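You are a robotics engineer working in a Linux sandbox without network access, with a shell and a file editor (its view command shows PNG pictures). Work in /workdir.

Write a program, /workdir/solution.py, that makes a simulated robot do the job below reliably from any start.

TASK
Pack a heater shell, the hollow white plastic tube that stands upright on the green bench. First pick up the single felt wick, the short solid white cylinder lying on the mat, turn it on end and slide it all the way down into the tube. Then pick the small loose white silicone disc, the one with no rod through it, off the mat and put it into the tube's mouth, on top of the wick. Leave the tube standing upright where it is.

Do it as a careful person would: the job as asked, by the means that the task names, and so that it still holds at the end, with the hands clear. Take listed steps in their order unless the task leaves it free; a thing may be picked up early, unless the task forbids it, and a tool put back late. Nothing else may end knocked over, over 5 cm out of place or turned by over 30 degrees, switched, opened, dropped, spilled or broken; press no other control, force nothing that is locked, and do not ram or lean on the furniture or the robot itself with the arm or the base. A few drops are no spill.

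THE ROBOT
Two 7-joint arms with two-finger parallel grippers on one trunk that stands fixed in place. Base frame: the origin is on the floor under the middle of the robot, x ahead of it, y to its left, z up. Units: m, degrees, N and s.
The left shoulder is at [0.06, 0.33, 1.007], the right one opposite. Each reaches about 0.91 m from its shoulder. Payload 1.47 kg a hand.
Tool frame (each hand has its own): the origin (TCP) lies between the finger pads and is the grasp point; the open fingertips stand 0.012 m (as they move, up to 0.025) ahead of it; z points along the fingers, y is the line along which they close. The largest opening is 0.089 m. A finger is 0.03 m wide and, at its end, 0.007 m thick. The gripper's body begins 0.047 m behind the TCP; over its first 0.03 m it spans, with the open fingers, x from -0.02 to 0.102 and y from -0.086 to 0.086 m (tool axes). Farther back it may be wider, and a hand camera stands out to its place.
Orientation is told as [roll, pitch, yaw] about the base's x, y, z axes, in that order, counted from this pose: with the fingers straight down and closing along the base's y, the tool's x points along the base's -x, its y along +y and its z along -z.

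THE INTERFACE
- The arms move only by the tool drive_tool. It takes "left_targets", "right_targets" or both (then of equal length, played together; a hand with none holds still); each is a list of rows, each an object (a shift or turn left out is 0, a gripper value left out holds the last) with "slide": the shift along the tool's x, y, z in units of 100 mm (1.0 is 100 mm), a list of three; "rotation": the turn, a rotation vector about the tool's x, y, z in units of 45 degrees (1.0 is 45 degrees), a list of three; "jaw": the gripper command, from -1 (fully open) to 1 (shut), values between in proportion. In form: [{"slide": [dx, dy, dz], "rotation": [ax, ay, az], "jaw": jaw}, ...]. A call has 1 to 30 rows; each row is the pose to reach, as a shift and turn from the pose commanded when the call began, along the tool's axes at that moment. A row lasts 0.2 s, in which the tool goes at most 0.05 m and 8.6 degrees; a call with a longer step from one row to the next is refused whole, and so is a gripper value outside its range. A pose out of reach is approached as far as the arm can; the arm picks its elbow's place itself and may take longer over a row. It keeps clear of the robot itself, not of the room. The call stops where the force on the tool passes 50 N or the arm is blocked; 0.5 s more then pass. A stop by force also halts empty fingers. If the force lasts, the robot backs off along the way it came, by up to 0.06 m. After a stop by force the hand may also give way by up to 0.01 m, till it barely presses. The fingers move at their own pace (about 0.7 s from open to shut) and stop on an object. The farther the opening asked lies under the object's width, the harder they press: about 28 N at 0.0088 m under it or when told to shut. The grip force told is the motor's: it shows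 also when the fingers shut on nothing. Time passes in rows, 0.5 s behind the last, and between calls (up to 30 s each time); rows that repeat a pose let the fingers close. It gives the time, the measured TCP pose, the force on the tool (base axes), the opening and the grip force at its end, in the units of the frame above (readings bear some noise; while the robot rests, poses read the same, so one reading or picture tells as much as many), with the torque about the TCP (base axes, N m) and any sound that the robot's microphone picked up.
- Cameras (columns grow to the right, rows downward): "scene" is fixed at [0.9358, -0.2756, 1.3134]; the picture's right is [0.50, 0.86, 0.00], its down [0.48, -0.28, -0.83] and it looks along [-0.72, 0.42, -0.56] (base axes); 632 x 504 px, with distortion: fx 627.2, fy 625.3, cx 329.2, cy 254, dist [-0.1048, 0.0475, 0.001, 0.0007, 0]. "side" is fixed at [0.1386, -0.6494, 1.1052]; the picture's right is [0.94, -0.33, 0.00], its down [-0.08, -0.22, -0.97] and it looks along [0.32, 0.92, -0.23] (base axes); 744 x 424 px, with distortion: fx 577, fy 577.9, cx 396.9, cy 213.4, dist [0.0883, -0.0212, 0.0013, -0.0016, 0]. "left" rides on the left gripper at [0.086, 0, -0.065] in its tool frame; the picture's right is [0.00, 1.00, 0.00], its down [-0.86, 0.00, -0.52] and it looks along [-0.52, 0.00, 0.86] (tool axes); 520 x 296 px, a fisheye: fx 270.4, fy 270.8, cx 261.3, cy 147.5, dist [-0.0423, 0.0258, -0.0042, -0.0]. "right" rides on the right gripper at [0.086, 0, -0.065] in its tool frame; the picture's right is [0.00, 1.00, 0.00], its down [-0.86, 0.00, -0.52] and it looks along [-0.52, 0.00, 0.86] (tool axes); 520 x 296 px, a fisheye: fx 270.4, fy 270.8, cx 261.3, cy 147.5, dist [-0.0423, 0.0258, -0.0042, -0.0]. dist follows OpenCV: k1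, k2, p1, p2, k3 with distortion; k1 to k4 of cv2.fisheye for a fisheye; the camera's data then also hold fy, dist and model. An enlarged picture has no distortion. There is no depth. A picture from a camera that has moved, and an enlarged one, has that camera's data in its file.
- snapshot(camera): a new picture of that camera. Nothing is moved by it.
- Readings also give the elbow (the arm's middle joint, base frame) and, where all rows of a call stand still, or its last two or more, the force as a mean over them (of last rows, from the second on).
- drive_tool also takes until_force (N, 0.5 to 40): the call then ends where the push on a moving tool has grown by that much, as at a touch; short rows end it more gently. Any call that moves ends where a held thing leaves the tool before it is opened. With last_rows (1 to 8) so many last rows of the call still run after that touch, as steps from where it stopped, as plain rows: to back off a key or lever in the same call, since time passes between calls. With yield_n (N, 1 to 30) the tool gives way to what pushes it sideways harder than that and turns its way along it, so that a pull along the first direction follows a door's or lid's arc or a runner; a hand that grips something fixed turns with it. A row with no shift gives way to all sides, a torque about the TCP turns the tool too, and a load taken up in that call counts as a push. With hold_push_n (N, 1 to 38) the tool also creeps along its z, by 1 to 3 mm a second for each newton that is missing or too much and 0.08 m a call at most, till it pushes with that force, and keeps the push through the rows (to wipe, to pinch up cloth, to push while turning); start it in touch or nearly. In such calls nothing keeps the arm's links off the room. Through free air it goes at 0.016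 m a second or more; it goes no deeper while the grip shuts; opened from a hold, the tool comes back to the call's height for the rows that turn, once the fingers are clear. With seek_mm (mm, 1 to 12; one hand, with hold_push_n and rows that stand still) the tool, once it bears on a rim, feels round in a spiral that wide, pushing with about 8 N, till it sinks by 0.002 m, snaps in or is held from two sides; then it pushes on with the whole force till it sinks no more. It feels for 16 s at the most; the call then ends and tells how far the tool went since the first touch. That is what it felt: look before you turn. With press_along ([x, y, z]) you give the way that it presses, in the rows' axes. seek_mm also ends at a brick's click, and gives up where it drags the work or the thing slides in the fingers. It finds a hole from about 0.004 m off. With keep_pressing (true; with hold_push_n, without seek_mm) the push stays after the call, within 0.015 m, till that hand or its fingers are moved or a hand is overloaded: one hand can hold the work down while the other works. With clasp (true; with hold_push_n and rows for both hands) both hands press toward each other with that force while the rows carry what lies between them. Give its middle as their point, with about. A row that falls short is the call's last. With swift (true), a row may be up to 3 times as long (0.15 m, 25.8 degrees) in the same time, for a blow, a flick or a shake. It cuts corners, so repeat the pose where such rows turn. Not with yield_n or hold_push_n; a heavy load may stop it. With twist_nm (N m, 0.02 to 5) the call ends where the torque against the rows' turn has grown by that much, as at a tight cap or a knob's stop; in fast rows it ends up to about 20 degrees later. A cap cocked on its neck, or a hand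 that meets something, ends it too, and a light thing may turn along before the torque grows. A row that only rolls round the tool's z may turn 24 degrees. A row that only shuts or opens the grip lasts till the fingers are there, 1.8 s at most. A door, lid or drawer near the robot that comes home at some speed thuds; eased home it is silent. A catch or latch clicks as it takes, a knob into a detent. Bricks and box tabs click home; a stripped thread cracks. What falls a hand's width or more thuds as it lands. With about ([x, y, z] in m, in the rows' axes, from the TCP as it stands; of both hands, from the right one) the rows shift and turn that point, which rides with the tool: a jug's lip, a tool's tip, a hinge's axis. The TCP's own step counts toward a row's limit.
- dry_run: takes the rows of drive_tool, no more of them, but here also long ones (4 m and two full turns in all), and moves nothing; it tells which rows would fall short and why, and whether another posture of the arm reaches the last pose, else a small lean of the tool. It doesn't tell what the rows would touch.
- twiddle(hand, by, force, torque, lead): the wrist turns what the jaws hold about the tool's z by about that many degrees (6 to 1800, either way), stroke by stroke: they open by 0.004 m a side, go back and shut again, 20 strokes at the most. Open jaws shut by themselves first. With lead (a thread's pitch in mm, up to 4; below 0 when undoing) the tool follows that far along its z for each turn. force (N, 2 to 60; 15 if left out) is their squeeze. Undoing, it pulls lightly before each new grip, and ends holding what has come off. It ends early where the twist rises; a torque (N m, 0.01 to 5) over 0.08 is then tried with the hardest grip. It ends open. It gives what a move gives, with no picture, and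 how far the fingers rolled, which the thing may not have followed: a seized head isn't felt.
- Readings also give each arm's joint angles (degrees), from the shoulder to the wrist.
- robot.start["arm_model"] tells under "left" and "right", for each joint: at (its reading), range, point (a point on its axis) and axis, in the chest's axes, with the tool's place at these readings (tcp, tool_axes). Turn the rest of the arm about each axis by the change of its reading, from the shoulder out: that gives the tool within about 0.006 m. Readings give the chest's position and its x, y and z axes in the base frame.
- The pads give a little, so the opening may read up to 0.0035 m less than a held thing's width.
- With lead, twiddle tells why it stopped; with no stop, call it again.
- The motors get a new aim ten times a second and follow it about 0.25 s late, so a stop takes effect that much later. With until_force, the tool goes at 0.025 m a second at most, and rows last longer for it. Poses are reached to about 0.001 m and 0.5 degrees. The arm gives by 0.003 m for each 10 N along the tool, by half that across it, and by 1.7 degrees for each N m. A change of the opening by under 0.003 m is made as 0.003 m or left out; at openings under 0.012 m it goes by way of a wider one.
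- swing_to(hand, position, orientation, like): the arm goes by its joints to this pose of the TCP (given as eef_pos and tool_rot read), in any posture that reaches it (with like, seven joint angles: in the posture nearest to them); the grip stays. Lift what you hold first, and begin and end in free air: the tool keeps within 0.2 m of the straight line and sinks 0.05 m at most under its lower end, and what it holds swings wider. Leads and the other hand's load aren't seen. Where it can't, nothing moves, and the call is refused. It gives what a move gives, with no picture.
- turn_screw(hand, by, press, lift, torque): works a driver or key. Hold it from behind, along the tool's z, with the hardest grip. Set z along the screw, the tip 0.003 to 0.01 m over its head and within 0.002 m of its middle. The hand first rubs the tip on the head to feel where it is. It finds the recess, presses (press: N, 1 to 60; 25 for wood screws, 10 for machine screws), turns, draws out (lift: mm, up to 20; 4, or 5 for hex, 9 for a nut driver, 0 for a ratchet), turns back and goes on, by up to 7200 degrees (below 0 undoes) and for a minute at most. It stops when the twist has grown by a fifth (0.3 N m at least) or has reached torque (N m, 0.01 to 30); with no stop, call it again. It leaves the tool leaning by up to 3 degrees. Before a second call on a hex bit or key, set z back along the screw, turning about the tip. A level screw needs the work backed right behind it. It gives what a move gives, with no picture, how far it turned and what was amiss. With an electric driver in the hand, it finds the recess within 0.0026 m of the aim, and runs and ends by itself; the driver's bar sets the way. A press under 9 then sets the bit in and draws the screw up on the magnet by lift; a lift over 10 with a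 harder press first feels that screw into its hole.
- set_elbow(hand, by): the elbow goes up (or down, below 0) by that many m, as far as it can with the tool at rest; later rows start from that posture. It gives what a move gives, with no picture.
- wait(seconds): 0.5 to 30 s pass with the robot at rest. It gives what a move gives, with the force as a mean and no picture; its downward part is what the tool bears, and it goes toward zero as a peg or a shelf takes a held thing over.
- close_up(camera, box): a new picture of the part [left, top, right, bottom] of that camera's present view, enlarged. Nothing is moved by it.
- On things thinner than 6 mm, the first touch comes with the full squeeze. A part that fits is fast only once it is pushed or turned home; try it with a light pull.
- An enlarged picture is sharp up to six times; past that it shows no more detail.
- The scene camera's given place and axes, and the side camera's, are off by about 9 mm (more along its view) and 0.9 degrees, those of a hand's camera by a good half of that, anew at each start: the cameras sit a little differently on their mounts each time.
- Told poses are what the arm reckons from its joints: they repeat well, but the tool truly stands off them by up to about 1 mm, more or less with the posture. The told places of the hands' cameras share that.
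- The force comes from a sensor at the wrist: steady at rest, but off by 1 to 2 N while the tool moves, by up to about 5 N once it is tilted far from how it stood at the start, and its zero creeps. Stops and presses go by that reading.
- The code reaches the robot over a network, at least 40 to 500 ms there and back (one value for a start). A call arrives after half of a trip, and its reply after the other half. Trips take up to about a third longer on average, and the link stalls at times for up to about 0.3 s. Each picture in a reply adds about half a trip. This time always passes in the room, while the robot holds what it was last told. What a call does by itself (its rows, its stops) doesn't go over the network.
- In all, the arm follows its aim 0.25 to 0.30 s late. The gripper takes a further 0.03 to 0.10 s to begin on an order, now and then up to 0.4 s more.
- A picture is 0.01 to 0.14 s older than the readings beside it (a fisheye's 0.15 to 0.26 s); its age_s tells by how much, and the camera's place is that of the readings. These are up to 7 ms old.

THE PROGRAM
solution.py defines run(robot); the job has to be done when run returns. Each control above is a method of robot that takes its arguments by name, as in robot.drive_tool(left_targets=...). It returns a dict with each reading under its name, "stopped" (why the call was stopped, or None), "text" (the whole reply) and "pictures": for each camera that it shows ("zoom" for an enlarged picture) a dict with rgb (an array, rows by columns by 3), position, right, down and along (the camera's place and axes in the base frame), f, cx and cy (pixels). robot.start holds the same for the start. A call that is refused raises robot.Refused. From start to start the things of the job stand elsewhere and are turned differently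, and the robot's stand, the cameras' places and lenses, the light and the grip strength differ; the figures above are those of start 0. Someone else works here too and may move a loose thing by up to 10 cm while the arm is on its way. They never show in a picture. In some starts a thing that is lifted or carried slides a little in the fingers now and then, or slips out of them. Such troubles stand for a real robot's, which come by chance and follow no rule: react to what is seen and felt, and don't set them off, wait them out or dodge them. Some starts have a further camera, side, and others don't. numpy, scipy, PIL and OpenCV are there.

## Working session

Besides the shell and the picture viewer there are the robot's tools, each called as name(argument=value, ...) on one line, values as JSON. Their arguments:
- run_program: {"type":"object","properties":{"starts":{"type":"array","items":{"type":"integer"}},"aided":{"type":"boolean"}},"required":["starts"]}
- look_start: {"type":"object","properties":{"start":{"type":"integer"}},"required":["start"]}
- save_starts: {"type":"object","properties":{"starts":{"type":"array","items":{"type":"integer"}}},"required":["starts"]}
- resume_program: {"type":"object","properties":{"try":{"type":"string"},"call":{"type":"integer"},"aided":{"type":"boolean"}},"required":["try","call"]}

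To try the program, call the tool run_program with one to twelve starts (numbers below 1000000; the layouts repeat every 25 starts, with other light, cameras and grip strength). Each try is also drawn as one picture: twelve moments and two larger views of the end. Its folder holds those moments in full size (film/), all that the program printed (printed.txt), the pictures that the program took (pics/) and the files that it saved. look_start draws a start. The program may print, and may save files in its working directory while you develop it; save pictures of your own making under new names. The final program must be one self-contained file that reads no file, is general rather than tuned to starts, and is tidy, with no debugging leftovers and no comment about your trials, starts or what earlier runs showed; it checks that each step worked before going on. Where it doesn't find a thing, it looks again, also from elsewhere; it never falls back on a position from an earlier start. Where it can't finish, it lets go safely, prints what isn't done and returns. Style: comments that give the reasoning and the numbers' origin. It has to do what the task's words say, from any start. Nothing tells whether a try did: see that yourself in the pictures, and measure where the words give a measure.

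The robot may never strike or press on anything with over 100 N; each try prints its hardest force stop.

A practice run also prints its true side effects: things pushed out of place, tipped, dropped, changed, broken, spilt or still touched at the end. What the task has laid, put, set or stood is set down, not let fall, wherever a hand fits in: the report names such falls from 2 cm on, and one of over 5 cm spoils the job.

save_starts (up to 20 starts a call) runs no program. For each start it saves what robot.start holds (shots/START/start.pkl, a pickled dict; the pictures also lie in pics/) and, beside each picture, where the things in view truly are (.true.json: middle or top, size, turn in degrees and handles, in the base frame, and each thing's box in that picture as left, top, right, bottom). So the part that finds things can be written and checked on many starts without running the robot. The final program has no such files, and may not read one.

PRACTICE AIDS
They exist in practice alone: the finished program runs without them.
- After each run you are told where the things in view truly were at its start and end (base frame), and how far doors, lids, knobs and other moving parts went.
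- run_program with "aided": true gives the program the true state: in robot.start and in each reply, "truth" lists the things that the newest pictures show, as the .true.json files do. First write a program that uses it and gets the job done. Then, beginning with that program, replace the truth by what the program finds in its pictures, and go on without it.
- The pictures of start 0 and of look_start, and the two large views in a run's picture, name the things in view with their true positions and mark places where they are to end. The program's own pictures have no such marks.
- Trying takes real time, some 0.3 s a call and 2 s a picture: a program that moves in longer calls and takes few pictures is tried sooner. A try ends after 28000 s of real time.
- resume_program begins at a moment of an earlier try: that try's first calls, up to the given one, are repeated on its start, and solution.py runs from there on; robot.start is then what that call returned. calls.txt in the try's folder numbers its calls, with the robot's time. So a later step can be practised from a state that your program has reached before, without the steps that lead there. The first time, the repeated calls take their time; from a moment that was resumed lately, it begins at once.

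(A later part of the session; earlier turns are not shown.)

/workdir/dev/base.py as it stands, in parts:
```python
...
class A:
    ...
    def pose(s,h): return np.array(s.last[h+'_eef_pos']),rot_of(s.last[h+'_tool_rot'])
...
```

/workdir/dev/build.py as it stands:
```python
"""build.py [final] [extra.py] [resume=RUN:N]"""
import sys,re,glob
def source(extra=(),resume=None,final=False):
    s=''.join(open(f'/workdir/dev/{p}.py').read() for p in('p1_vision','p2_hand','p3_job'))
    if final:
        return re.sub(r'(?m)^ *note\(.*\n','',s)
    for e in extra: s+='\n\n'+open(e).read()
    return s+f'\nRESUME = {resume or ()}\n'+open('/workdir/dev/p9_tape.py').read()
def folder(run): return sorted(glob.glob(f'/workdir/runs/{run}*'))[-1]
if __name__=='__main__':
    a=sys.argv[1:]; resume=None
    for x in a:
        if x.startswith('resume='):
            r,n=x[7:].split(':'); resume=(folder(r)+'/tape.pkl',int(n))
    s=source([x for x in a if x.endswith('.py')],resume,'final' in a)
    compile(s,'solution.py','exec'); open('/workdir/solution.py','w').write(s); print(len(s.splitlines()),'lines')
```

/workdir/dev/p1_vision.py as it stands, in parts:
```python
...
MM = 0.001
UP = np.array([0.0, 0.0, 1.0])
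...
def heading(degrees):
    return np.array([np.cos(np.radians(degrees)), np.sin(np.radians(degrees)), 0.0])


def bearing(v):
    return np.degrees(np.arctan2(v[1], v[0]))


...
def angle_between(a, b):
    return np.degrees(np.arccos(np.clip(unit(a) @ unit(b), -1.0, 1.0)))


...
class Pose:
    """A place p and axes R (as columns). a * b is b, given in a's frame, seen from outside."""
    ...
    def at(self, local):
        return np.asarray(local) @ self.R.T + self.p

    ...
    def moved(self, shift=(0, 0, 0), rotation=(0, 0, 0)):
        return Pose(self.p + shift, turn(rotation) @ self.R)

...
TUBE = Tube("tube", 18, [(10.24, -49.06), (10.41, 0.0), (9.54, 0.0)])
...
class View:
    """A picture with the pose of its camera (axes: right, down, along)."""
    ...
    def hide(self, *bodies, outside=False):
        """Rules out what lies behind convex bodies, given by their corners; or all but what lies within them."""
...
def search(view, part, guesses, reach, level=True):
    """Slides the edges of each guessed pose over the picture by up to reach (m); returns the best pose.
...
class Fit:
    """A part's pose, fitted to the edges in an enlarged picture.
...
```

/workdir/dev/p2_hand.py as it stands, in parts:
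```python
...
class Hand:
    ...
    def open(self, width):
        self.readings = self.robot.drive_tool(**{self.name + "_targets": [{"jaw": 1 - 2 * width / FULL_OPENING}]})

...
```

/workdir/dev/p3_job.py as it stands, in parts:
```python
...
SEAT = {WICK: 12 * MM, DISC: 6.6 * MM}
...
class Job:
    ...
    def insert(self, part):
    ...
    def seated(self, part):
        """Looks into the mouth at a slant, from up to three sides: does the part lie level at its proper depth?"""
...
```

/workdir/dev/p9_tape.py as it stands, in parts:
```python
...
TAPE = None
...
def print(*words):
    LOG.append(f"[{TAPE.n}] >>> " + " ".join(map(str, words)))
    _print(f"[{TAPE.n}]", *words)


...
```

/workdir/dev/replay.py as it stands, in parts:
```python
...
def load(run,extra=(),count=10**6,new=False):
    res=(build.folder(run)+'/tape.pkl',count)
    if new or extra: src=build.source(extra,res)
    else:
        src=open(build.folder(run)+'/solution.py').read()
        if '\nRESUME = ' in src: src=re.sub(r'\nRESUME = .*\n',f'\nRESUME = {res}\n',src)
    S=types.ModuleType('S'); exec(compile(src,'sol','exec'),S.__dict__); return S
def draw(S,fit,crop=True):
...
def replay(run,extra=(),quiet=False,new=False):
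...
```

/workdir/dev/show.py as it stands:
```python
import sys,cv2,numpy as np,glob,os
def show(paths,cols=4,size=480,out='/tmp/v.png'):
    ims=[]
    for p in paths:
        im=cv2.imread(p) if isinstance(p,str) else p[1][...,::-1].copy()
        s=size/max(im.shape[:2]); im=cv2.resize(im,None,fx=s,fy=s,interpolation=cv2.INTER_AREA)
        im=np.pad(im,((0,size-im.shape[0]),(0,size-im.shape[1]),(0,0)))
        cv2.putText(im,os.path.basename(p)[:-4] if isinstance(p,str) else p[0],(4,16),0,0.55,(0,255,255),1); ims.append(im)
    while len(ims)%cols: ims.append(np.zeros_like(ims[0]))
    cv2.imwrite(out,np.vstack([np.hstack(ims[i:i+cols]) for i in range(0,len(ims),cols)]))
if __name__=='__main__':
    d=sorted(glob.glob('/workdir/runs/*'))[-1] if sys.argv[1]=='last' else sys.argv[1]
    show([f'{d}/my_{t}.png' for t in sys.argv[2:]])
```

View /tmp/v.png

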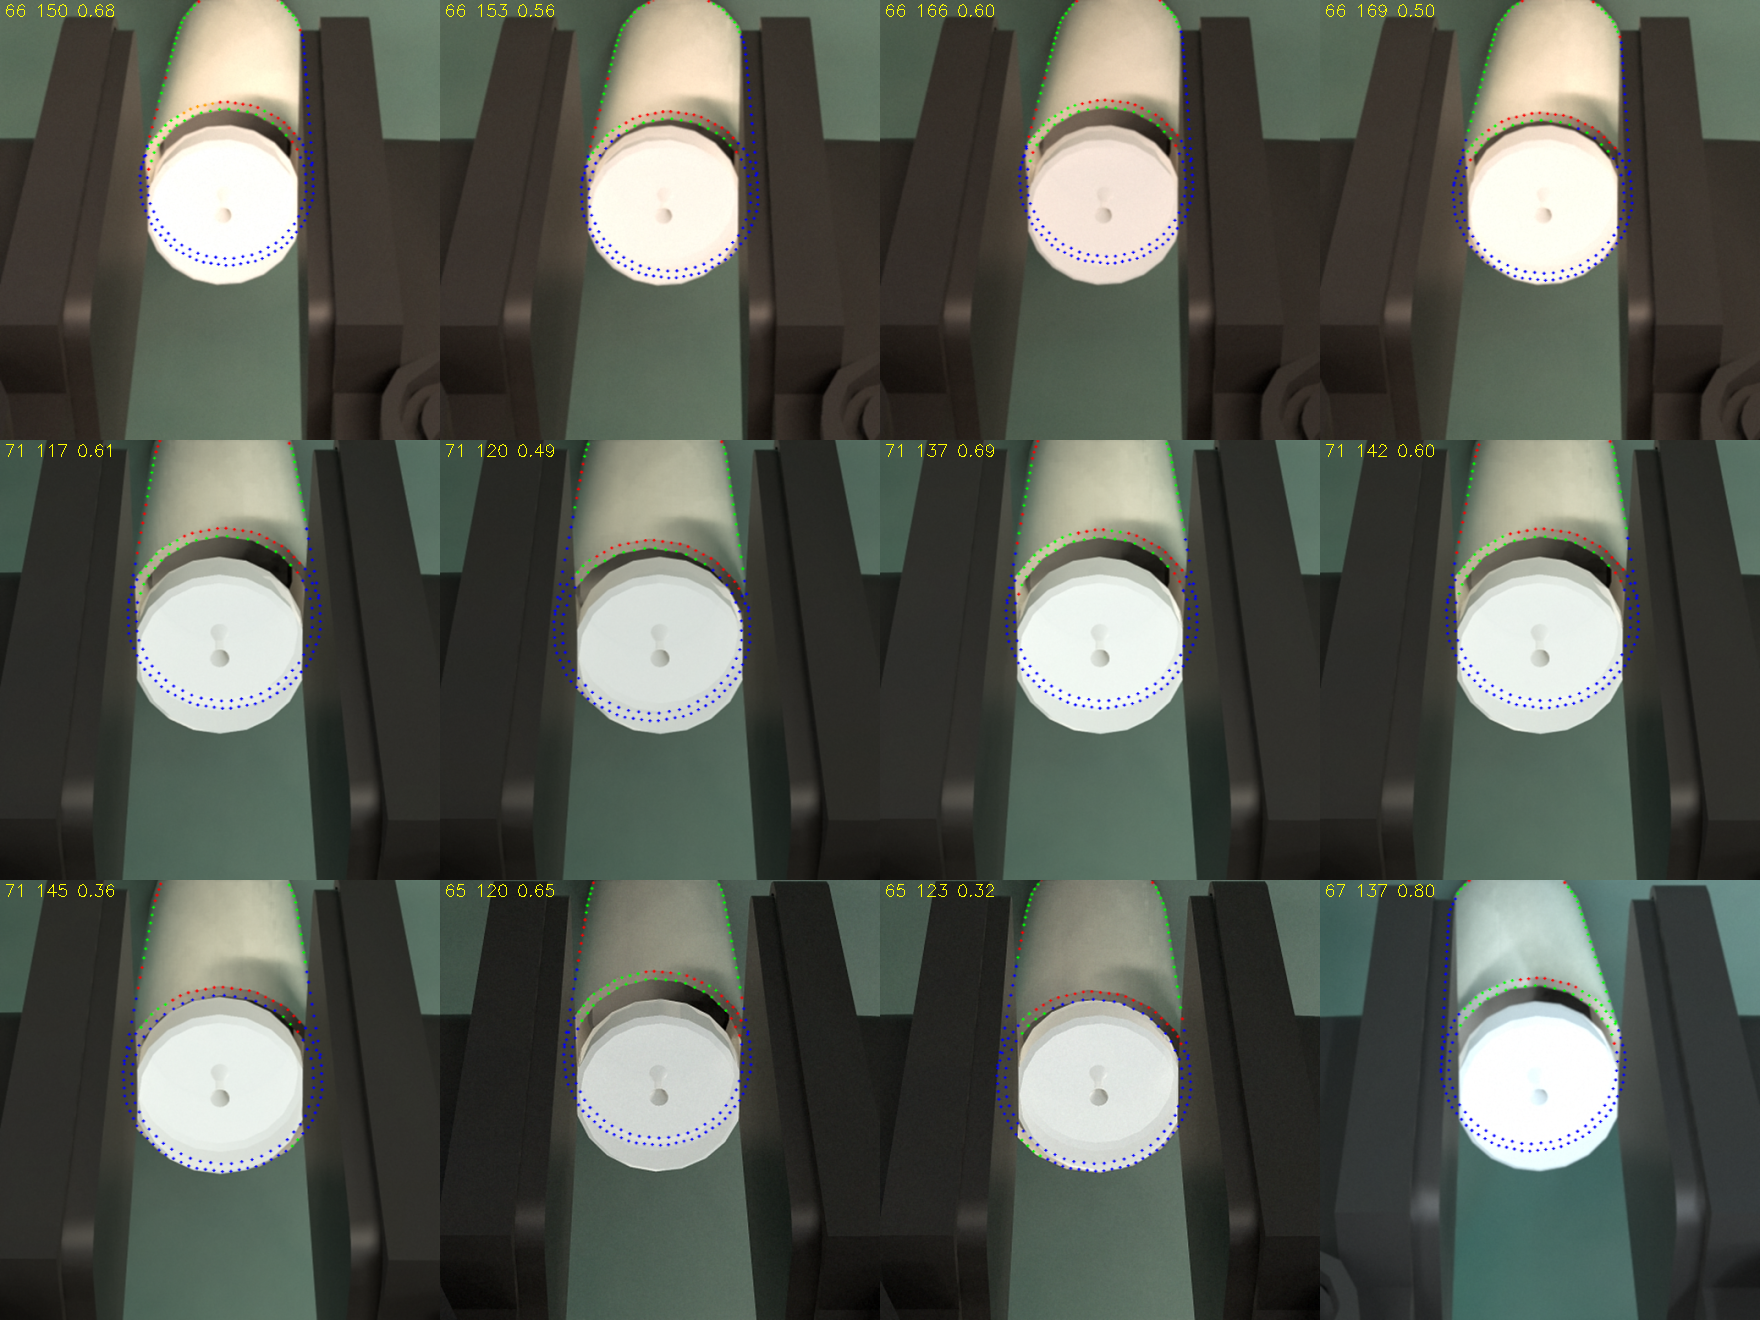

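```bash
cd /workdir; sed -n '/\[115\]/,/\[150\]/p' runs/014_start61/log.txt | cut -c1-200; cat dev/pics.py; python3 dev/replay.py 014_start61 119 143
```

```text
[115] gripped 17.5 7.9
[115] held [-13.04, 0.0, 25.18] 20.3
[119] in hand [-12.93, -0.01, 26.02] 20.83 1.0 1.0 0.75
[120] rim [-0.03, 0.32, -0.11] 0.99 part at [-41.2, -28.61, 17.37]
[122] >>> While packing the disc: the right arm stopped: stopped in row 1 (right hand): the held thing left the tool; the commanded pose is now the measured one
[127] measure tube [615.33, 48.83, 799.43] [0.01, 0.0, 1.0] 1.0
[128] seated disc [-1.04, -0.08, -0.21] 2.83 0.27
[132] measure tube [615.05, 49.01, 799.71] [0.0, -0.0, 1.0] 1.0
[133] seated disc [-0.51, 0.64, 0.8] 0.98 0.22
[137] measure tube [615.31, 49.16, 799.58] [0.0, -0.01, 1.0] 0.96
[138] seated disc [-0.26, -0.32, 1.56] 1.93 0.52
[142] measure tube [614.94, 48.82, 799.44] [0.01, 0.0, 1.0] 1.0
[143] seated disc [-1.02, 0.2, 0.85] 2.62 0.27
[156] measure disc [858.84, -194.8, 752.65] [0.03, 0.17, 0.99] 0.24
[169] measure disc [628.7, 49.76, 754.31] [-0.06, -0.07, 1.0] 0.4
[175] >>> While packing the disc: the disc is nowhere to be seen
[180] measure tube [621.62, 51.51, 798.66] [-0.0, -0.01, 1.0] 1.0
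[181] seated disc [-0.43, 0.31, 1.1] 3.52 0.12
[185] measure tube [617.87, 55.93, 798.54] [0.01, -0.01, 1.0] 0.98
[186] seated disc [-0.62, -1.15, 2.56] 10.67 0.46
[190] measure tube [612.34, 55.0, 798.42] [0.01, 0.0, 1.0] 1.0
[191] seated disc [0.03, 0.15, 0.67] 1.2 0.26
[195] measure tube [621.62, 51.43, 798.42] [-0.0, -0.01, 1.0] 1.0
[196] seated disc [-0.1, 0.09, 0.67] 3.22 0.16
[200] measure disc [521.11, 415.25, 736.32] [0.06, -0.06, 1.0] 0.16
[204] measure disc [631.92, 47.69, 742.86] [-0.0, -0.02, 1.0] 0.3
[217] measure disc [559.08, -217.08, 752.62] [-0.05, 0.13, 0.99] 0.31
[226] >>> While packing the disc: the disc is nowhere to be seen
[231] measure tube [615.28, 48.76, 799.71] [0.01, 0.0, 1.0] 1.0
[232] seated disc [-0.87, -0.02, 1.7] 0.46 0.26
[236] measure tube [615.14, 49.0, 799.5] [0.0, -0.0, 1.0] 1.0
[237] seated disc [-0.27, 0.57, 1.01] 2.35 0.25
[241] measure tube [615.44, 49.27, 800.04] [0.0, -0.01, 1.0] 0.96
[242] seated disc [-0.26, -0.22, 1.07] 1.43 0.58
[246] measure tube [615.19, 48.9, 799.64] [0.01, 0.0, 1.0] 1.0
[247] seated disc [-1.24, -0.07, -0.07] 1.86 0.3
[257] measure disc [858.59, -195.26, 752.72] [-0.4, 0.02, 0.92] 0.23
[267] measure disc [518.72, 417.64, 730.75] [-0.09, 0.09, 0.99] 0.26
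[271] measure disc [629.4, 49.4, 751.14] [-0.19, 0.08, 0.98] 0.32
[277] >>> While packing the disc: the disc is nowhere to be seen
[282] measure tube [621.49, 51.32, 798.51] [-0.0, -0.01, 1.0] 1.0
[283] seated disc [-0.45, 0.33, 1.28] 1.87 0.21
[287] measure tube [617.88, 55.74, 798.35] [0.0, -0.01, 1.0] 0.99
[288] seated disc [-0.73, -0.95, 2.3] 9.52 0.32
[292] measure tube [612.26, 55.06, 798.63] [0.01, 0.0, 1.0] 1.0
[293] seated disc [-0.18, -0.1, -0.23] 2.79 0.26
[297] measure tube [621.77, 51.34, 798.57] [-0.0, -0.01, 1.0] 1.0
[298] seated disc [-0.1, 0.07, 0.47] 1.36 0.22
[302] measure disc [520.45, 411.18, 736.52] [-0.11, 0.1, 0.99] 0.28
[306] measure disc [629.02, 48.86, 751.63] [-0.05, -0.07, 1.0] 0.4
[327] >>> While packing the disc: the disc is nowhere to be seen
[332] measure tube [615.49, 48.86, 799.72] [0.01, 0.0, 1.0] 1.0
[333] seated disc [-0.49, 0.15, -2.89] 2.73 0.32
[337] measure tube [615.09, 49.35, 799.75] [0.01, -0.0, 1.0] 0.95
[338] seated disc [-0.73, 0.65, 1.34] 1.17 0.24
[342] measure tube [615.58, 49.29, 799.8] [0.0, -0.01, 1.0] 0.98
[343] seated disc [-0.3, -0.26, 0.93] 1.79 0.58
[347] measure tube [615.16, 48.99, 799.77] [0.01, 0.0, 1.0] 1.0
[348] seated disc [-0.4, -0.17, 1.6] 3.71 0.19
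[352] measure disc [558.26, -216.21, 752.56] [-0.04, 0.13, 0.99] 0.31
[368] measure disc [521.96, 411.64, 739.86] [0.11, 0.05, 0.99] 0.18
[372] measure disc [630.22, 49.23, 749.11] [-0.21, 0.0, 0.98] 0.37
[378] >>> While packing the disc: the disc is nowhere to be seen
[383] measure tube [621.38, 51.23, 797.79] [-0.0, -0.01, 1.0] 1.0
[384] seated disc [0.16, -0.07, -0.11] 0.19 0.23
[388] measure tube [617.5, 55.61, 797.89] [0.01, -0.01, 1.0] 0.98
[389] seated disc [-0.71, -1.12, 2.34] 8.76 0.32
[393] measure tube [611.96, 54.88, 797.79] [0.01, 0.0, 1.0] 1.0
[394] seated disc [-0.19, -0.04, -0.01] 1.09 0.29
[398] measure tube [621.42, 51.13, 797.92] [-0.0, -0.01, 1.0] 1.0
[399] seated disc [-0.11, 0.03, 0.79] 0.63 0.16
[403] measure disc [516.72, 415.35, 733.46] [0.09, 0.02, 1.0] 0.14
[407] measure disc [629.75, 48.33, 747.89] [-0.19, 0.1, 0.98] 0.37
[426] measure disc [859.1, -195.01, 753.0] [-0.12, 0.13, 0.98] 0.24
[429] >>> While packing the disc: the disc is nowhere to be seen
[434] measure tube [615.43, 48.8, 800.1] [0.01, 0.0, 1.0] 1.0
[435] seated disc [-0.13, -0.43, 1.59] 3.89 0.07
[439] measure tube [615.45, 49.1, 799.92] [0.01, -0.0, 1.0] 1.0
[440] seated disc [-0.24, 0.14, -0.04] 1.25 0.3
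[444] measure tube [615.45, 49.35, 799.74] [0.0, -0.01, 1.0] 0.97
[445] seated disc [-0.29, -0.34, 1.36] 1.97 0.58
[449] measure tube [615.25, 48.87, 799.74] [0.01, 0.0, 1.0] 1.0
[450] seated disc [-1.04, -0.37, 0.71] 6.85 0.29
[454] measure disc [558.91, -214.09, 752.47] [0.04, 0.06, 1.0] 0.3
[461] measure disc [614.82, 47.74, 752.99] [0.19, -0.24, 0.95] 0.49
[471] measure disc [518.28, 419.93, 730.44] [0.02, 0.07, 1.0] 0.29
[475] measure disc [629.83, 49.51, 749.77] [-0.22, 0.1, 0.97] 0.31
[481] >>> While packing the disc: the disc is nowhere to be seen
[486] measure tube [621.64, 51.46, 798.5] [-0.0, -0.01, 1.0] 1.0
[487] seated disc [-0.25, 0.1, 0.91] 1.11 0.17
[491] measure tube [617.72, 55.63, 798.73] [0.0, -0.01, 1.0] 0.98
[492] seated disc [-0.74, -0.86, 1.78] 5.59 0.23
[496] measure tube [611.96, 55.06, 798.22] [0.01, 0.0, 1.0] 1.0
[497] seated disc [-0.01, -0.0, 0.51] 0.68 0.38
[501] measure tube [621.49, 51.59, 798.23] [-0.0, -0.01, 1.0] 1.0
[502] seated disc [-0.21, 0.11, 0.71] 0.89 0.15
[502] >>> Not done: the wick is in the tube, but the disc is not seen lying on it.
"""pics.py RUN n1 n2 ... | from-to : the raw pictures of those calls."""
import sys,pickle; sys.path.insert(0,'/workdir/dev')
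import build,cv2
from show import show
tape=pickle.load(open(build.folder(sys.argv[1])+'/tape.pkl','rb')); ims=[]
for a in sys.argv[2:]:
    lo,hi=(a.split('-')*2)[:2]
    for n in range(int(lo),min(int(hi)+1,len(tape))):
        for k,p in (tape[n][2].get('pictures') or {}).items(): ims.append((f'{n} {k}',cv2.imdecode(p['rgb'],1)))
show(ims,min(4,len(ims)) if len(ims)<=12 else 6,480 if len(ims)<=12 else 320)
```

View /tmp/v.png

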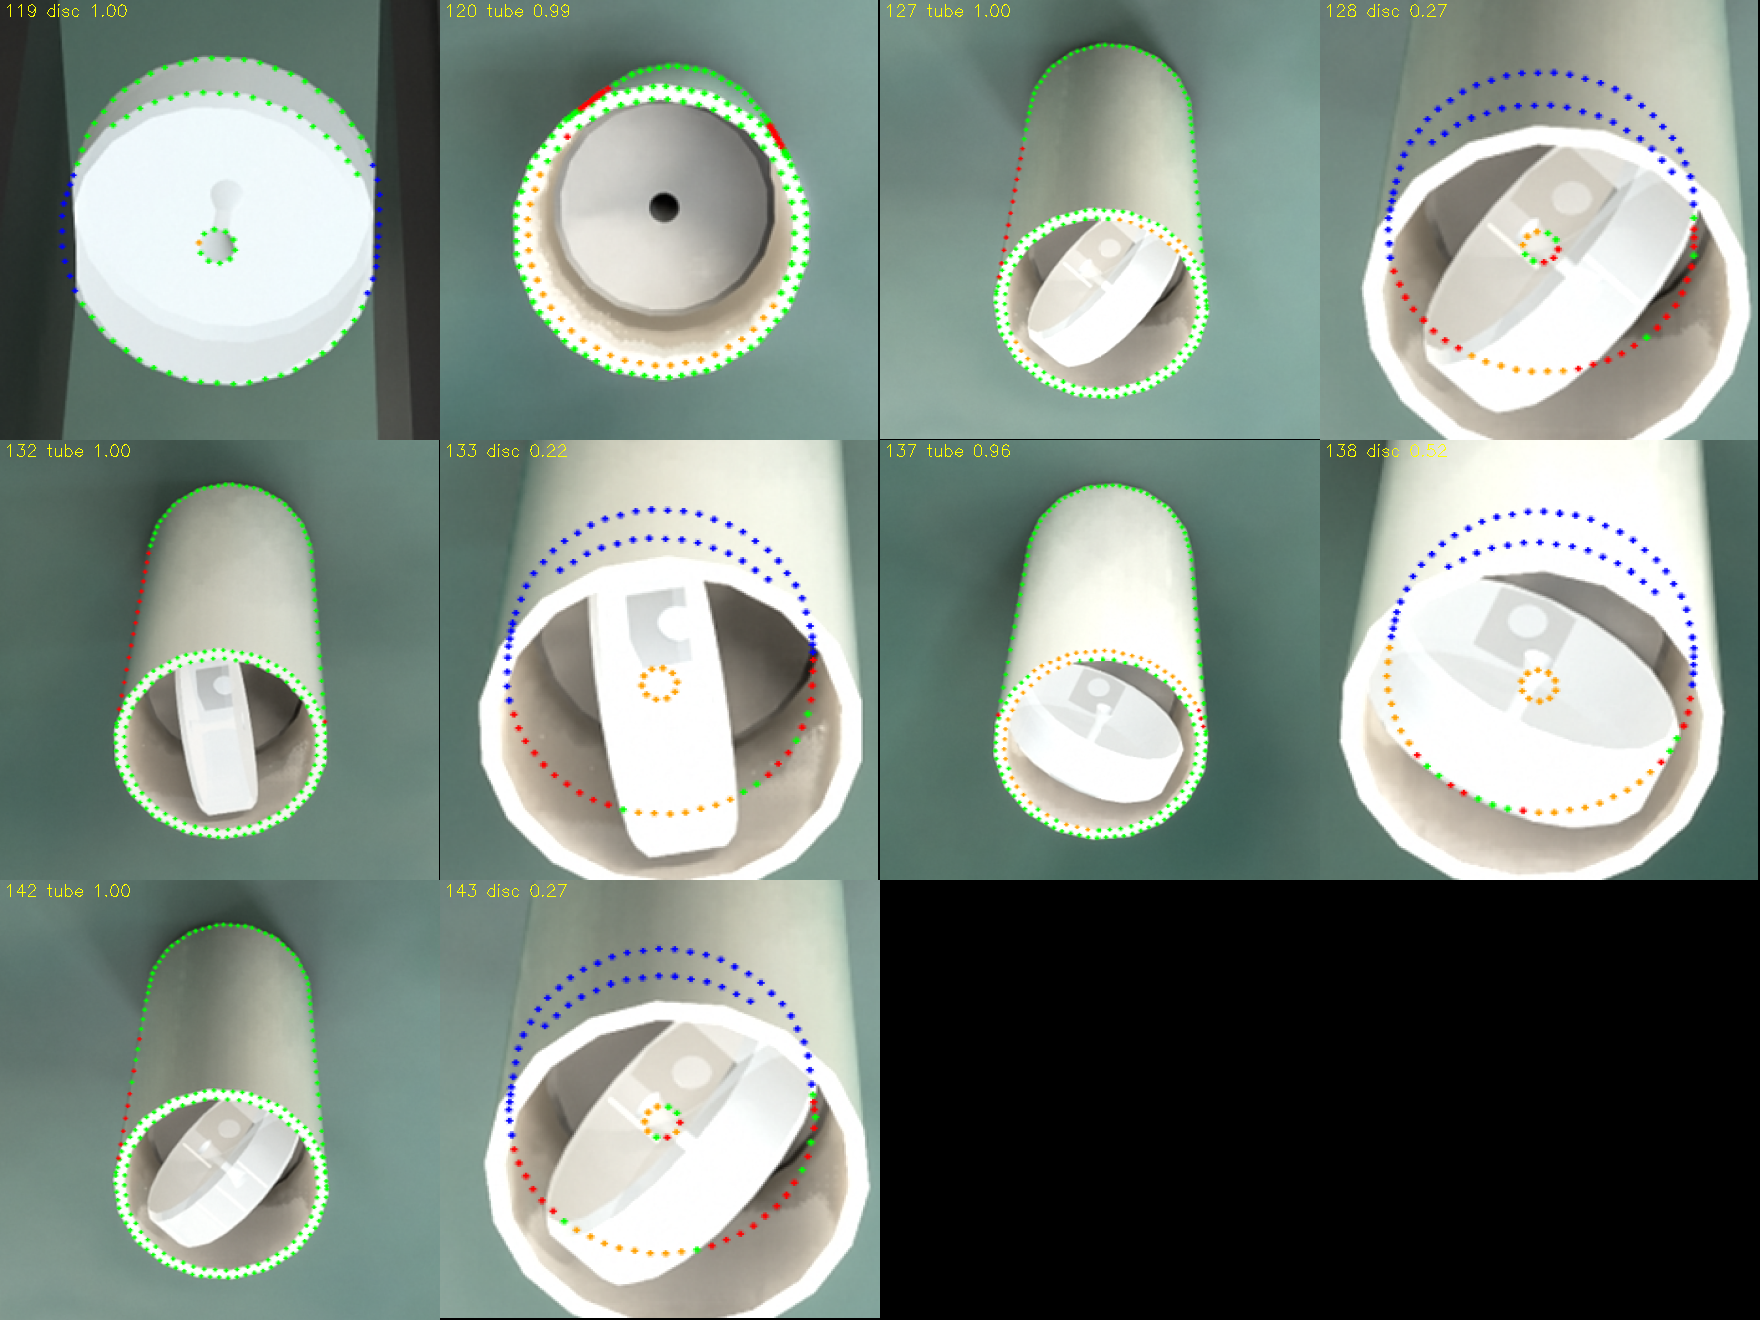

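```bash
cd /workdir; ls runs/014_start61 | head -20; for r in runs/01[2-4]*; do echo "$r $(grep -E 'measure (tube|wick|disc)' $r/log.txt | python3 -c "
import sys,re,ast,numpy as np
P={}
for l in sys.stdin:
    m=re.match(r'\[(\d+)\] measure (\w+) (\[.*?\]) (\[.*?\]) ([\d.]+)',l)
    if float(m[5])>0.8: P.setdefault(m[2],[]).append(ast.literal_eval(m[3])[:2])
print(' '.join(f'{k}:{np.round(v[0]).tolist()}->{np.round(v[-1]).tolist()}' for k,v in P.items()))")"; done; ls shots | head -50 | tr '\n' ' '
```

```text
calls.txt
film
film.png
log.txt
pics
printed.txt
solution.py
tape.pkl
runs/012_start42 tube:[617.0, 125.0]->[615.0, 121.0] wick:[510.0, 91.0]->[510.0, 85.0] disc:[738.0, 163.0]->[737.0, 163.0]
runs/012_start55 tube:[550.0, 49.0]->[544.0, 50.0] wick:[443.0, 14.0]->[439.0, 14.0] disc:[597.0, 106.0]->[596.0, 106.0]
runs/012_start57 tube:[651.0, 86.0]->[651.0, 84.0] wick:[544.0, 51.0]->[545.0, 49.0] disc:[649.0, 138.0]->[650.0, 138.0]
runs/012_start60 tube:[618.0, 51.0]->[615.0, 49.0] wick:[512.0, 16.0]->[509.0, 14.0] disc:[783.0, -230.0]->[783.0, -230.0]
runs/013_start58 tube:[616.0, 53.0]->[615.0, 49.0] wick:[510.0, 16.0]->[509.0, 14.0] disc:[647.0, 101.0]->[649.0, 100.0]
runs/013_start64 tube:[645.0, 17.0]->[650.0, 15.0] wick:[538.0, -18.0]->[544.0, -21.0] disc:[767.0, -87.0]->[767.0, -87.0]
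runs/013_start65 tube:[653.0, 13.0]->[651.0, 15.0] wick:[546.0, -23.0]->[545.0, -20.0] disc:[567.0, 43.0]->[566.0, 46.0]
runs/013_start66 tube:[619.0, 46.0]->[615.0, 49.0] wick:[512.0, 10.0]->[509.0, 14.0] disc:[578.0, 99.0]->[579.0, 100.0]
runs/013_start67 tube:[614.0, 124.0]->[616.0, 119.0] wick:[506.0, 90.0]->[510.0, 84.0] disc:[738.0, 163.0]->[738.0, 163.0]
runs/013_start71 tube:[584.0, 15.0]->[580.0, 15.0] wick:[477.0, -20.0]->[474.0, -20.0] disc:[534.0, -30.0]->[536.0, -29.0]
runs/014_start52 tube:[610.0, -19.0]->[615.0, -21.0] wick:[503.0, -54.0]->[509.0, -57.0] disc:[439.0, -97.0]->[439.0, -95.0]
runs/014_start53 tube:[655.0, 87.0]->[650.0, 84.0] wick:[548.0, 52.0]->[545.0, 49.0] disc:[681.0, -236.0]->[682.0, -236.0]
runs/014_start54 tube:[615.0, 115.0]->[616.0, 120.0] wick:[508.0, 80.0]->[510.0, 84.0] disc:[698.0, -23.0]->[699.0, -22.0]
runs/014_start56 tube:[579.0, 85.0]->[580.0, 85.0] wick:[474.0, 48.0]->[474.0, 50.0] disc:[722.0, 90.0]->[723.0, 90.0]
runs/014_start59 tube:[604.0, -21.0]->[615.0, -20.0] wick:[498.0, -56.0]->[509.0, -57.0] disc:[703.0, -284.0]->[703.0, -285.0]
runs/014_start61 tube:[607.0, 50.0]->[621.0, 52.0] wick:[501.0, 15.0]->[509.0, 14.0] disc:[543.0, -131.0]->[543.0, -132.0]
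runs/014_start62 tube:[575.0, 92.0]->[581.0, 84.0] wick:[467.0, 57.0]->[475.0, 50.0] disc:[730.0, -127.0]->[731.0, -125.0]
runs/014_start67 tube:[614.0, 123.0]->[615.0, 121.0] wick:[506.0, 90.0]->[510.0, 84.0] disc:[738.0, 162.0]->[738.0, 164.0]
0 1 10 11 12 13 14 15 16 17 18 19 2 20 21 22 23 24 25 26 27 28 29 3 30 31 32 33 34 35 36 37 38 39 4 5 6 7 8 9 
```

```bash
cd /workdir; mkdir -p dev/old5; cp dev/p[123]*.py dev/old5/; cat > /tmp/t3.py <<'E'
import sys,glob,os,pickle,time; sys.path.insert(0,'/workdir/dev')
import replay as RP, numpy as np
out=[]
for run in sorted(os.path.basename(r) for r in glob.glob('/workdir/runs/01[34]*')):
    S,fits=RP.replay(run,quiet=True); tube=None
    for n,f in fits:
        if f.part.name=='tube': tube=f.pose
        elif f.view.hidden.any() and 'pinch' not in f.args[1] and f.args[0][4][0]<0.001 and n<300:
            out.append((run,n,f.part.name,f.view.picture,(f.view.pose.p,f.view.pose.R),(tube.p,tube.R)))
pickle.dump(out,open('/workdir/dev/seated.pkl','wb')); print(len(out))
E
time python3 /tmp/t3.py
cat > /tmp/t4.py <<'E'
import sys,pickle,time; sys.path.insert(0,'/workdir/dev')
import replay as RP, numpy as np
from show import show
N=RP.load('014_start61',new=True); MM=1e-3; UP=N.UP; D=N.DISC
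ims=[]
for run,n,name,pic,cam,tube in pickle.load(open('/workdir/dev/seated.pkl','rb')):
    tube=N.Pose(*tube); v=N.View(pic,N.Pose(*cam)).hide(tube.at(N.TUBE.rings[2]),outside=True)
    e=N.Pose(tube.p-UP*(N.SEAT[D]+D.length/2))
    f=N.Fit(v,D,N.search(v,D,[e],MM),e,(.5*MM,.5*MM,2*MM),3.)
    t0=time.time()
    G=[N.Pose(tube.p+UP*(D.radius*np.sin(t)+D.length/2*np.cos(t)-12*MM)).moved(rotation=N.heading(d)*t) for t in np.radians([35,50,65,78,90]) for d in range(0,360,10)]
    g=N.Fit(v,D,N.search(v,D,G,1.5*MM),None,(MM,MM,.5*MM),10.)
    print(run,n,name,f'flat {f.support:.2f} {np.linalg.norm(f.pose.p-e.p)*1e3:.1f} {N.angle_between(f.pose.axis,UP):.0f} | tilted {g.support:.2f}',((g.pose.p-tube.p)*1e3).round(1),round(N.angle_between(g.pose.axis,UP)),round(N.bearing(g.pose.axis)),round(time.time()-t0,1))
    if run=='014_start61' and name=='disc': ims.append((f'{n} {g.support:.2f}',RP.draw(N,g)))
show(ims[:8],4,400)
E
python3 /tmp/t4.py
```

```text
bash:  4663 Killed                     python3 /tmp/t3.py

real	1m55.929s
user	1m5.305s
sys	0m19.567s
Traceback (most recent call last):
  File "/tmp/t4.py", line 6, in <module>
    for run,n,name,pic,cam,tube in pickle.load(open('/workdir/dev/seated.pkl','rb')):
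                                               ~~~~^^^^^^^^^^^^^^^^^^^^^^^^^^^^^^^^
FileNotFoundError: [Errno 2] No such file or directory: '/workdir/dev/seated.pkl'
```

```bash
cd /workdir; free -m | head -2; mkdir -p dev/seated; cat > dev/collect_seated.py <<'E'
import sys,glob,os,pickle,time; sys.path.insert(0,'/workdir/dev')
import replay as RP, numpy as np, io, contextlib
run=sys.argv[1]; S=RP.load(run,count=260); init=S.Fit.__init__; out=[]; tube=[None]
def hooked(f,*a,**k):
    init(f,*a,**k)
    if f.part.name=='tube': tube[0]=f.pose
    elif f.view.hidden.any() and 'pinch' not in k and a[4][0]<0.0011:
        if not out or out[-1][1]!=S.TAPE.n: out.append((run,S.TAPE.n,f.part.name,f.view.picture,(f.view.pose.p,f.view.pose.R),(tube[0].p,tube[0].R)))
S.Fit.__init__=hooked; S.note=lambda *a:None
try:
    with contextlib.redirect_stdout(io.StringIO()): S.run(None)
except S.TapeEnd: pass
pickle.dump(out,open(f'/workdir/dev/seated/{run}.pkl','wb')); print(run,len(out),end='; ')
E
time (ls runs | grep -E '^01[34]' | xargs -n1 -P2 python3 dev/collect_seated.py)
sed -i "s#in pickle.load(open('/workdir/dev/seated.pkl','rb')):#in (x for p in sorted(__import__('glob').glob('/workdir/dev/seated/*.pkl')) for x in pickle.load(open(p,'rb'))):#" /tmp/t4.py; python3 /tmp/t4.py
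```

```text
               total        used        free      shared  buff/cache   available
Mem:            3984         318        3598          13         286        3665
013_start58 2; 013_start64 2; 013_start65 2; 013_start66 2; 013_start67 1; 013_start71 2; 014_start52 2; 014_start53 2; 014_start54 2; 014_start56 2; 014_start59 2; 014_start62 2; 014_start61 13; 014_start67 2; 013_start58 75 wick flat 0.61 2.6 9 | tilted 0.23 [ 0.5 -0.7 -3.6] 53 -124 0.2
013_start58 131 disc flat 1.00 0.5 0 | tilted 0.94 [ 0.3  1.9 -5. ] 42 91 0.2
013_start64 80 wick flat 0.32 2.3 0 | tilted 0.29 [ 0.2 -0.4 -3.6] 55 -132 0.2
013_start64 130 disc flat 1.00 0.4 0 | tilted 0.08 [-0.1  0.1 -3.4] 65 83 0.2
013_start65 75 wick flat 0.39 2.8 6 | tilted 0.21 [ 0.8 -1.2 -3.5] 55 -126 0.2
013_start65 131 disc flat 1.00 0.4 0 | tilted 0.10 [-0.3 -1.  -3.2] 68 82 0.2
013_start66 107 wick flat 0.68 2.7 1 | tilted 0.29 [ 0.6 -0.8 -3.6] 57 -131 0.2
013_start66 177 disc flat 1.00 0.5 1 | tilted 0.12 [ 0.7  0.3 -3.2] 62 96 0.2
013_start67 71 wick flat 0.54 2.2 3 | tilted 0.08 [ 0.4 -1.2 -2.9] 67 83 0.2
013_start71 80 wick flat 0.68 3.4 1 | tilted 0.25 [ 0.7 -0.6 -3.6] 58 -117 0.2
013_start71 153 disc flat 1.00 0.8 0 | tilted 0.04 [ 0.8 -1.2 -3. ] 77 90 0.2
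014_start52 83 wick flat 0.30 3.6 7 | tilted 0.22 [ 1.  -0.7 -3.6] 54 -129 0.2
014_start52 131 disc flat 1.00 0.6 1 | tilted 0.09 [ 0.4  0.1 -3.3] 65 91 0.2
014_start53 72 wick flat 0.71 4.0 5 | tilted 0.22 [ 0.7 -0.9 -3.6] 54 -124 0.2
014_start53 126 disc flat 1.00 0.4 0 | tilted 1.00 [ 0.2  2.1 -5. ] 45 91 0.2
014_start54 80 wick flat 0.54 2.4 1 | tilted 0.25 [ 0.8 -0.7 -3.6] 55 -117 0.2
014_start54 128 disc flat 1.00 0.4 0 | tilted 0.08 [-0.4 -0.1 -3.2] 63 87 0.2
014_start56 75 wick flat 0.46 2.2 2 | tilted 0.35 [ 0.7 -0.9 -3.5] 55 -119 0.2
014_start56 128 disc flat 1.00 0.4 0 | tilted 0.06 [ 0.5  0.1 -3.4] 64 101 0.2
014_start59 99 wick flat 0.59 2.2 2 | tilted 0.20 [ 0.7 -0.  -3. ] 77 -124 0.2
014_start59 151 disc flat 1.00 0.4 0 | tilted 0.12 [ 0.  -0.4 -3.5] 70 81 0.2
014_start61 91 wick flat 0.54 2.0 4 | tilted 0.45 [ 0.4  2.5 -3.7] 46 -113 0.2
014_start61 128 disc flat 0.27 1.1 3 | tilted 1.00 [ 0.1  0.6 -3.4] 89 -45 0.2
014_start61 133 disc flat 0.22 1.1 1 | tilted 0.92 [ 0.2  1.  -3. ] 79 130 0.2
014_start61 138 disc flat 0.52 1.6 2 | tilted 1.00 [ 0.2  0.5 -3. ] 91 -46 0.2
014_start61 143 disc flat 0.27 1.3 3 | tilted 1.00 [ 0.2  0.6 -3.4] 89 -45 0.2
014_start61 181 disc flat 0.12 1.2 4 | tilted 1.00 [ 0.2  0.8 -3.8] 91 -45 0.2
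014_start61 186 disc flat 0.46 2.9 11 | tilted 0.96 [ 0.1  0.6 -3.6] 91 -45 0.2
014_start61 191 disc flat 0.26 0.7 1 | tilted 0.94 [ 0.2  1.  -3. ] 77 129 0.2
014_start61 196 disc flat 0.16 0.7 3 | tilted 1.00 [ 0.2  0.8 -3.9] 91 -45 0.2
014_start61 232 disc flat 0.26 1.9 0 | tilted 1.00 [ 0.1  0.7 -3.4] 89 -45 0.2
014_start61 237 disc flat 0.25 1.2 2 | tilted 0.92 [ 0.2  1.  -3. ] 79 130 0.2
014_start61 242 disc flat 0.58 1.1 1 | tilted 0.98 [ 0.3  0.6 -3.2] 91 -46 0.2
014_start61 247 disc flat 0.30 1.2 2 | tilted 1.00 [ 0.1  0.6 -3.5] 89 -45 0.2
014_start62 79 wick flat 0.45 3.6 9 | tilted 0.23 [ 0.9 -0.6 -3.5] 54 -124 0.2
014_start62 129 disc flat 1.00 0.6 0 | tilted 0.06 [-0.9  0.3 -3.2] 66 85 0.2
014_start67 73 wick flat 0.36 2.6 1 | tilted 0.16 [ 1.4 -1.1 -3.5] 52 -125 0.2
014_start67 148 disc flat 1.00 0.7 0 | tilted 0.62 [ 1.  -2.5 -3.3] 47 -51 0.2
real	0m40.448s
user	1m11.252s
sys	0m6.964s
```

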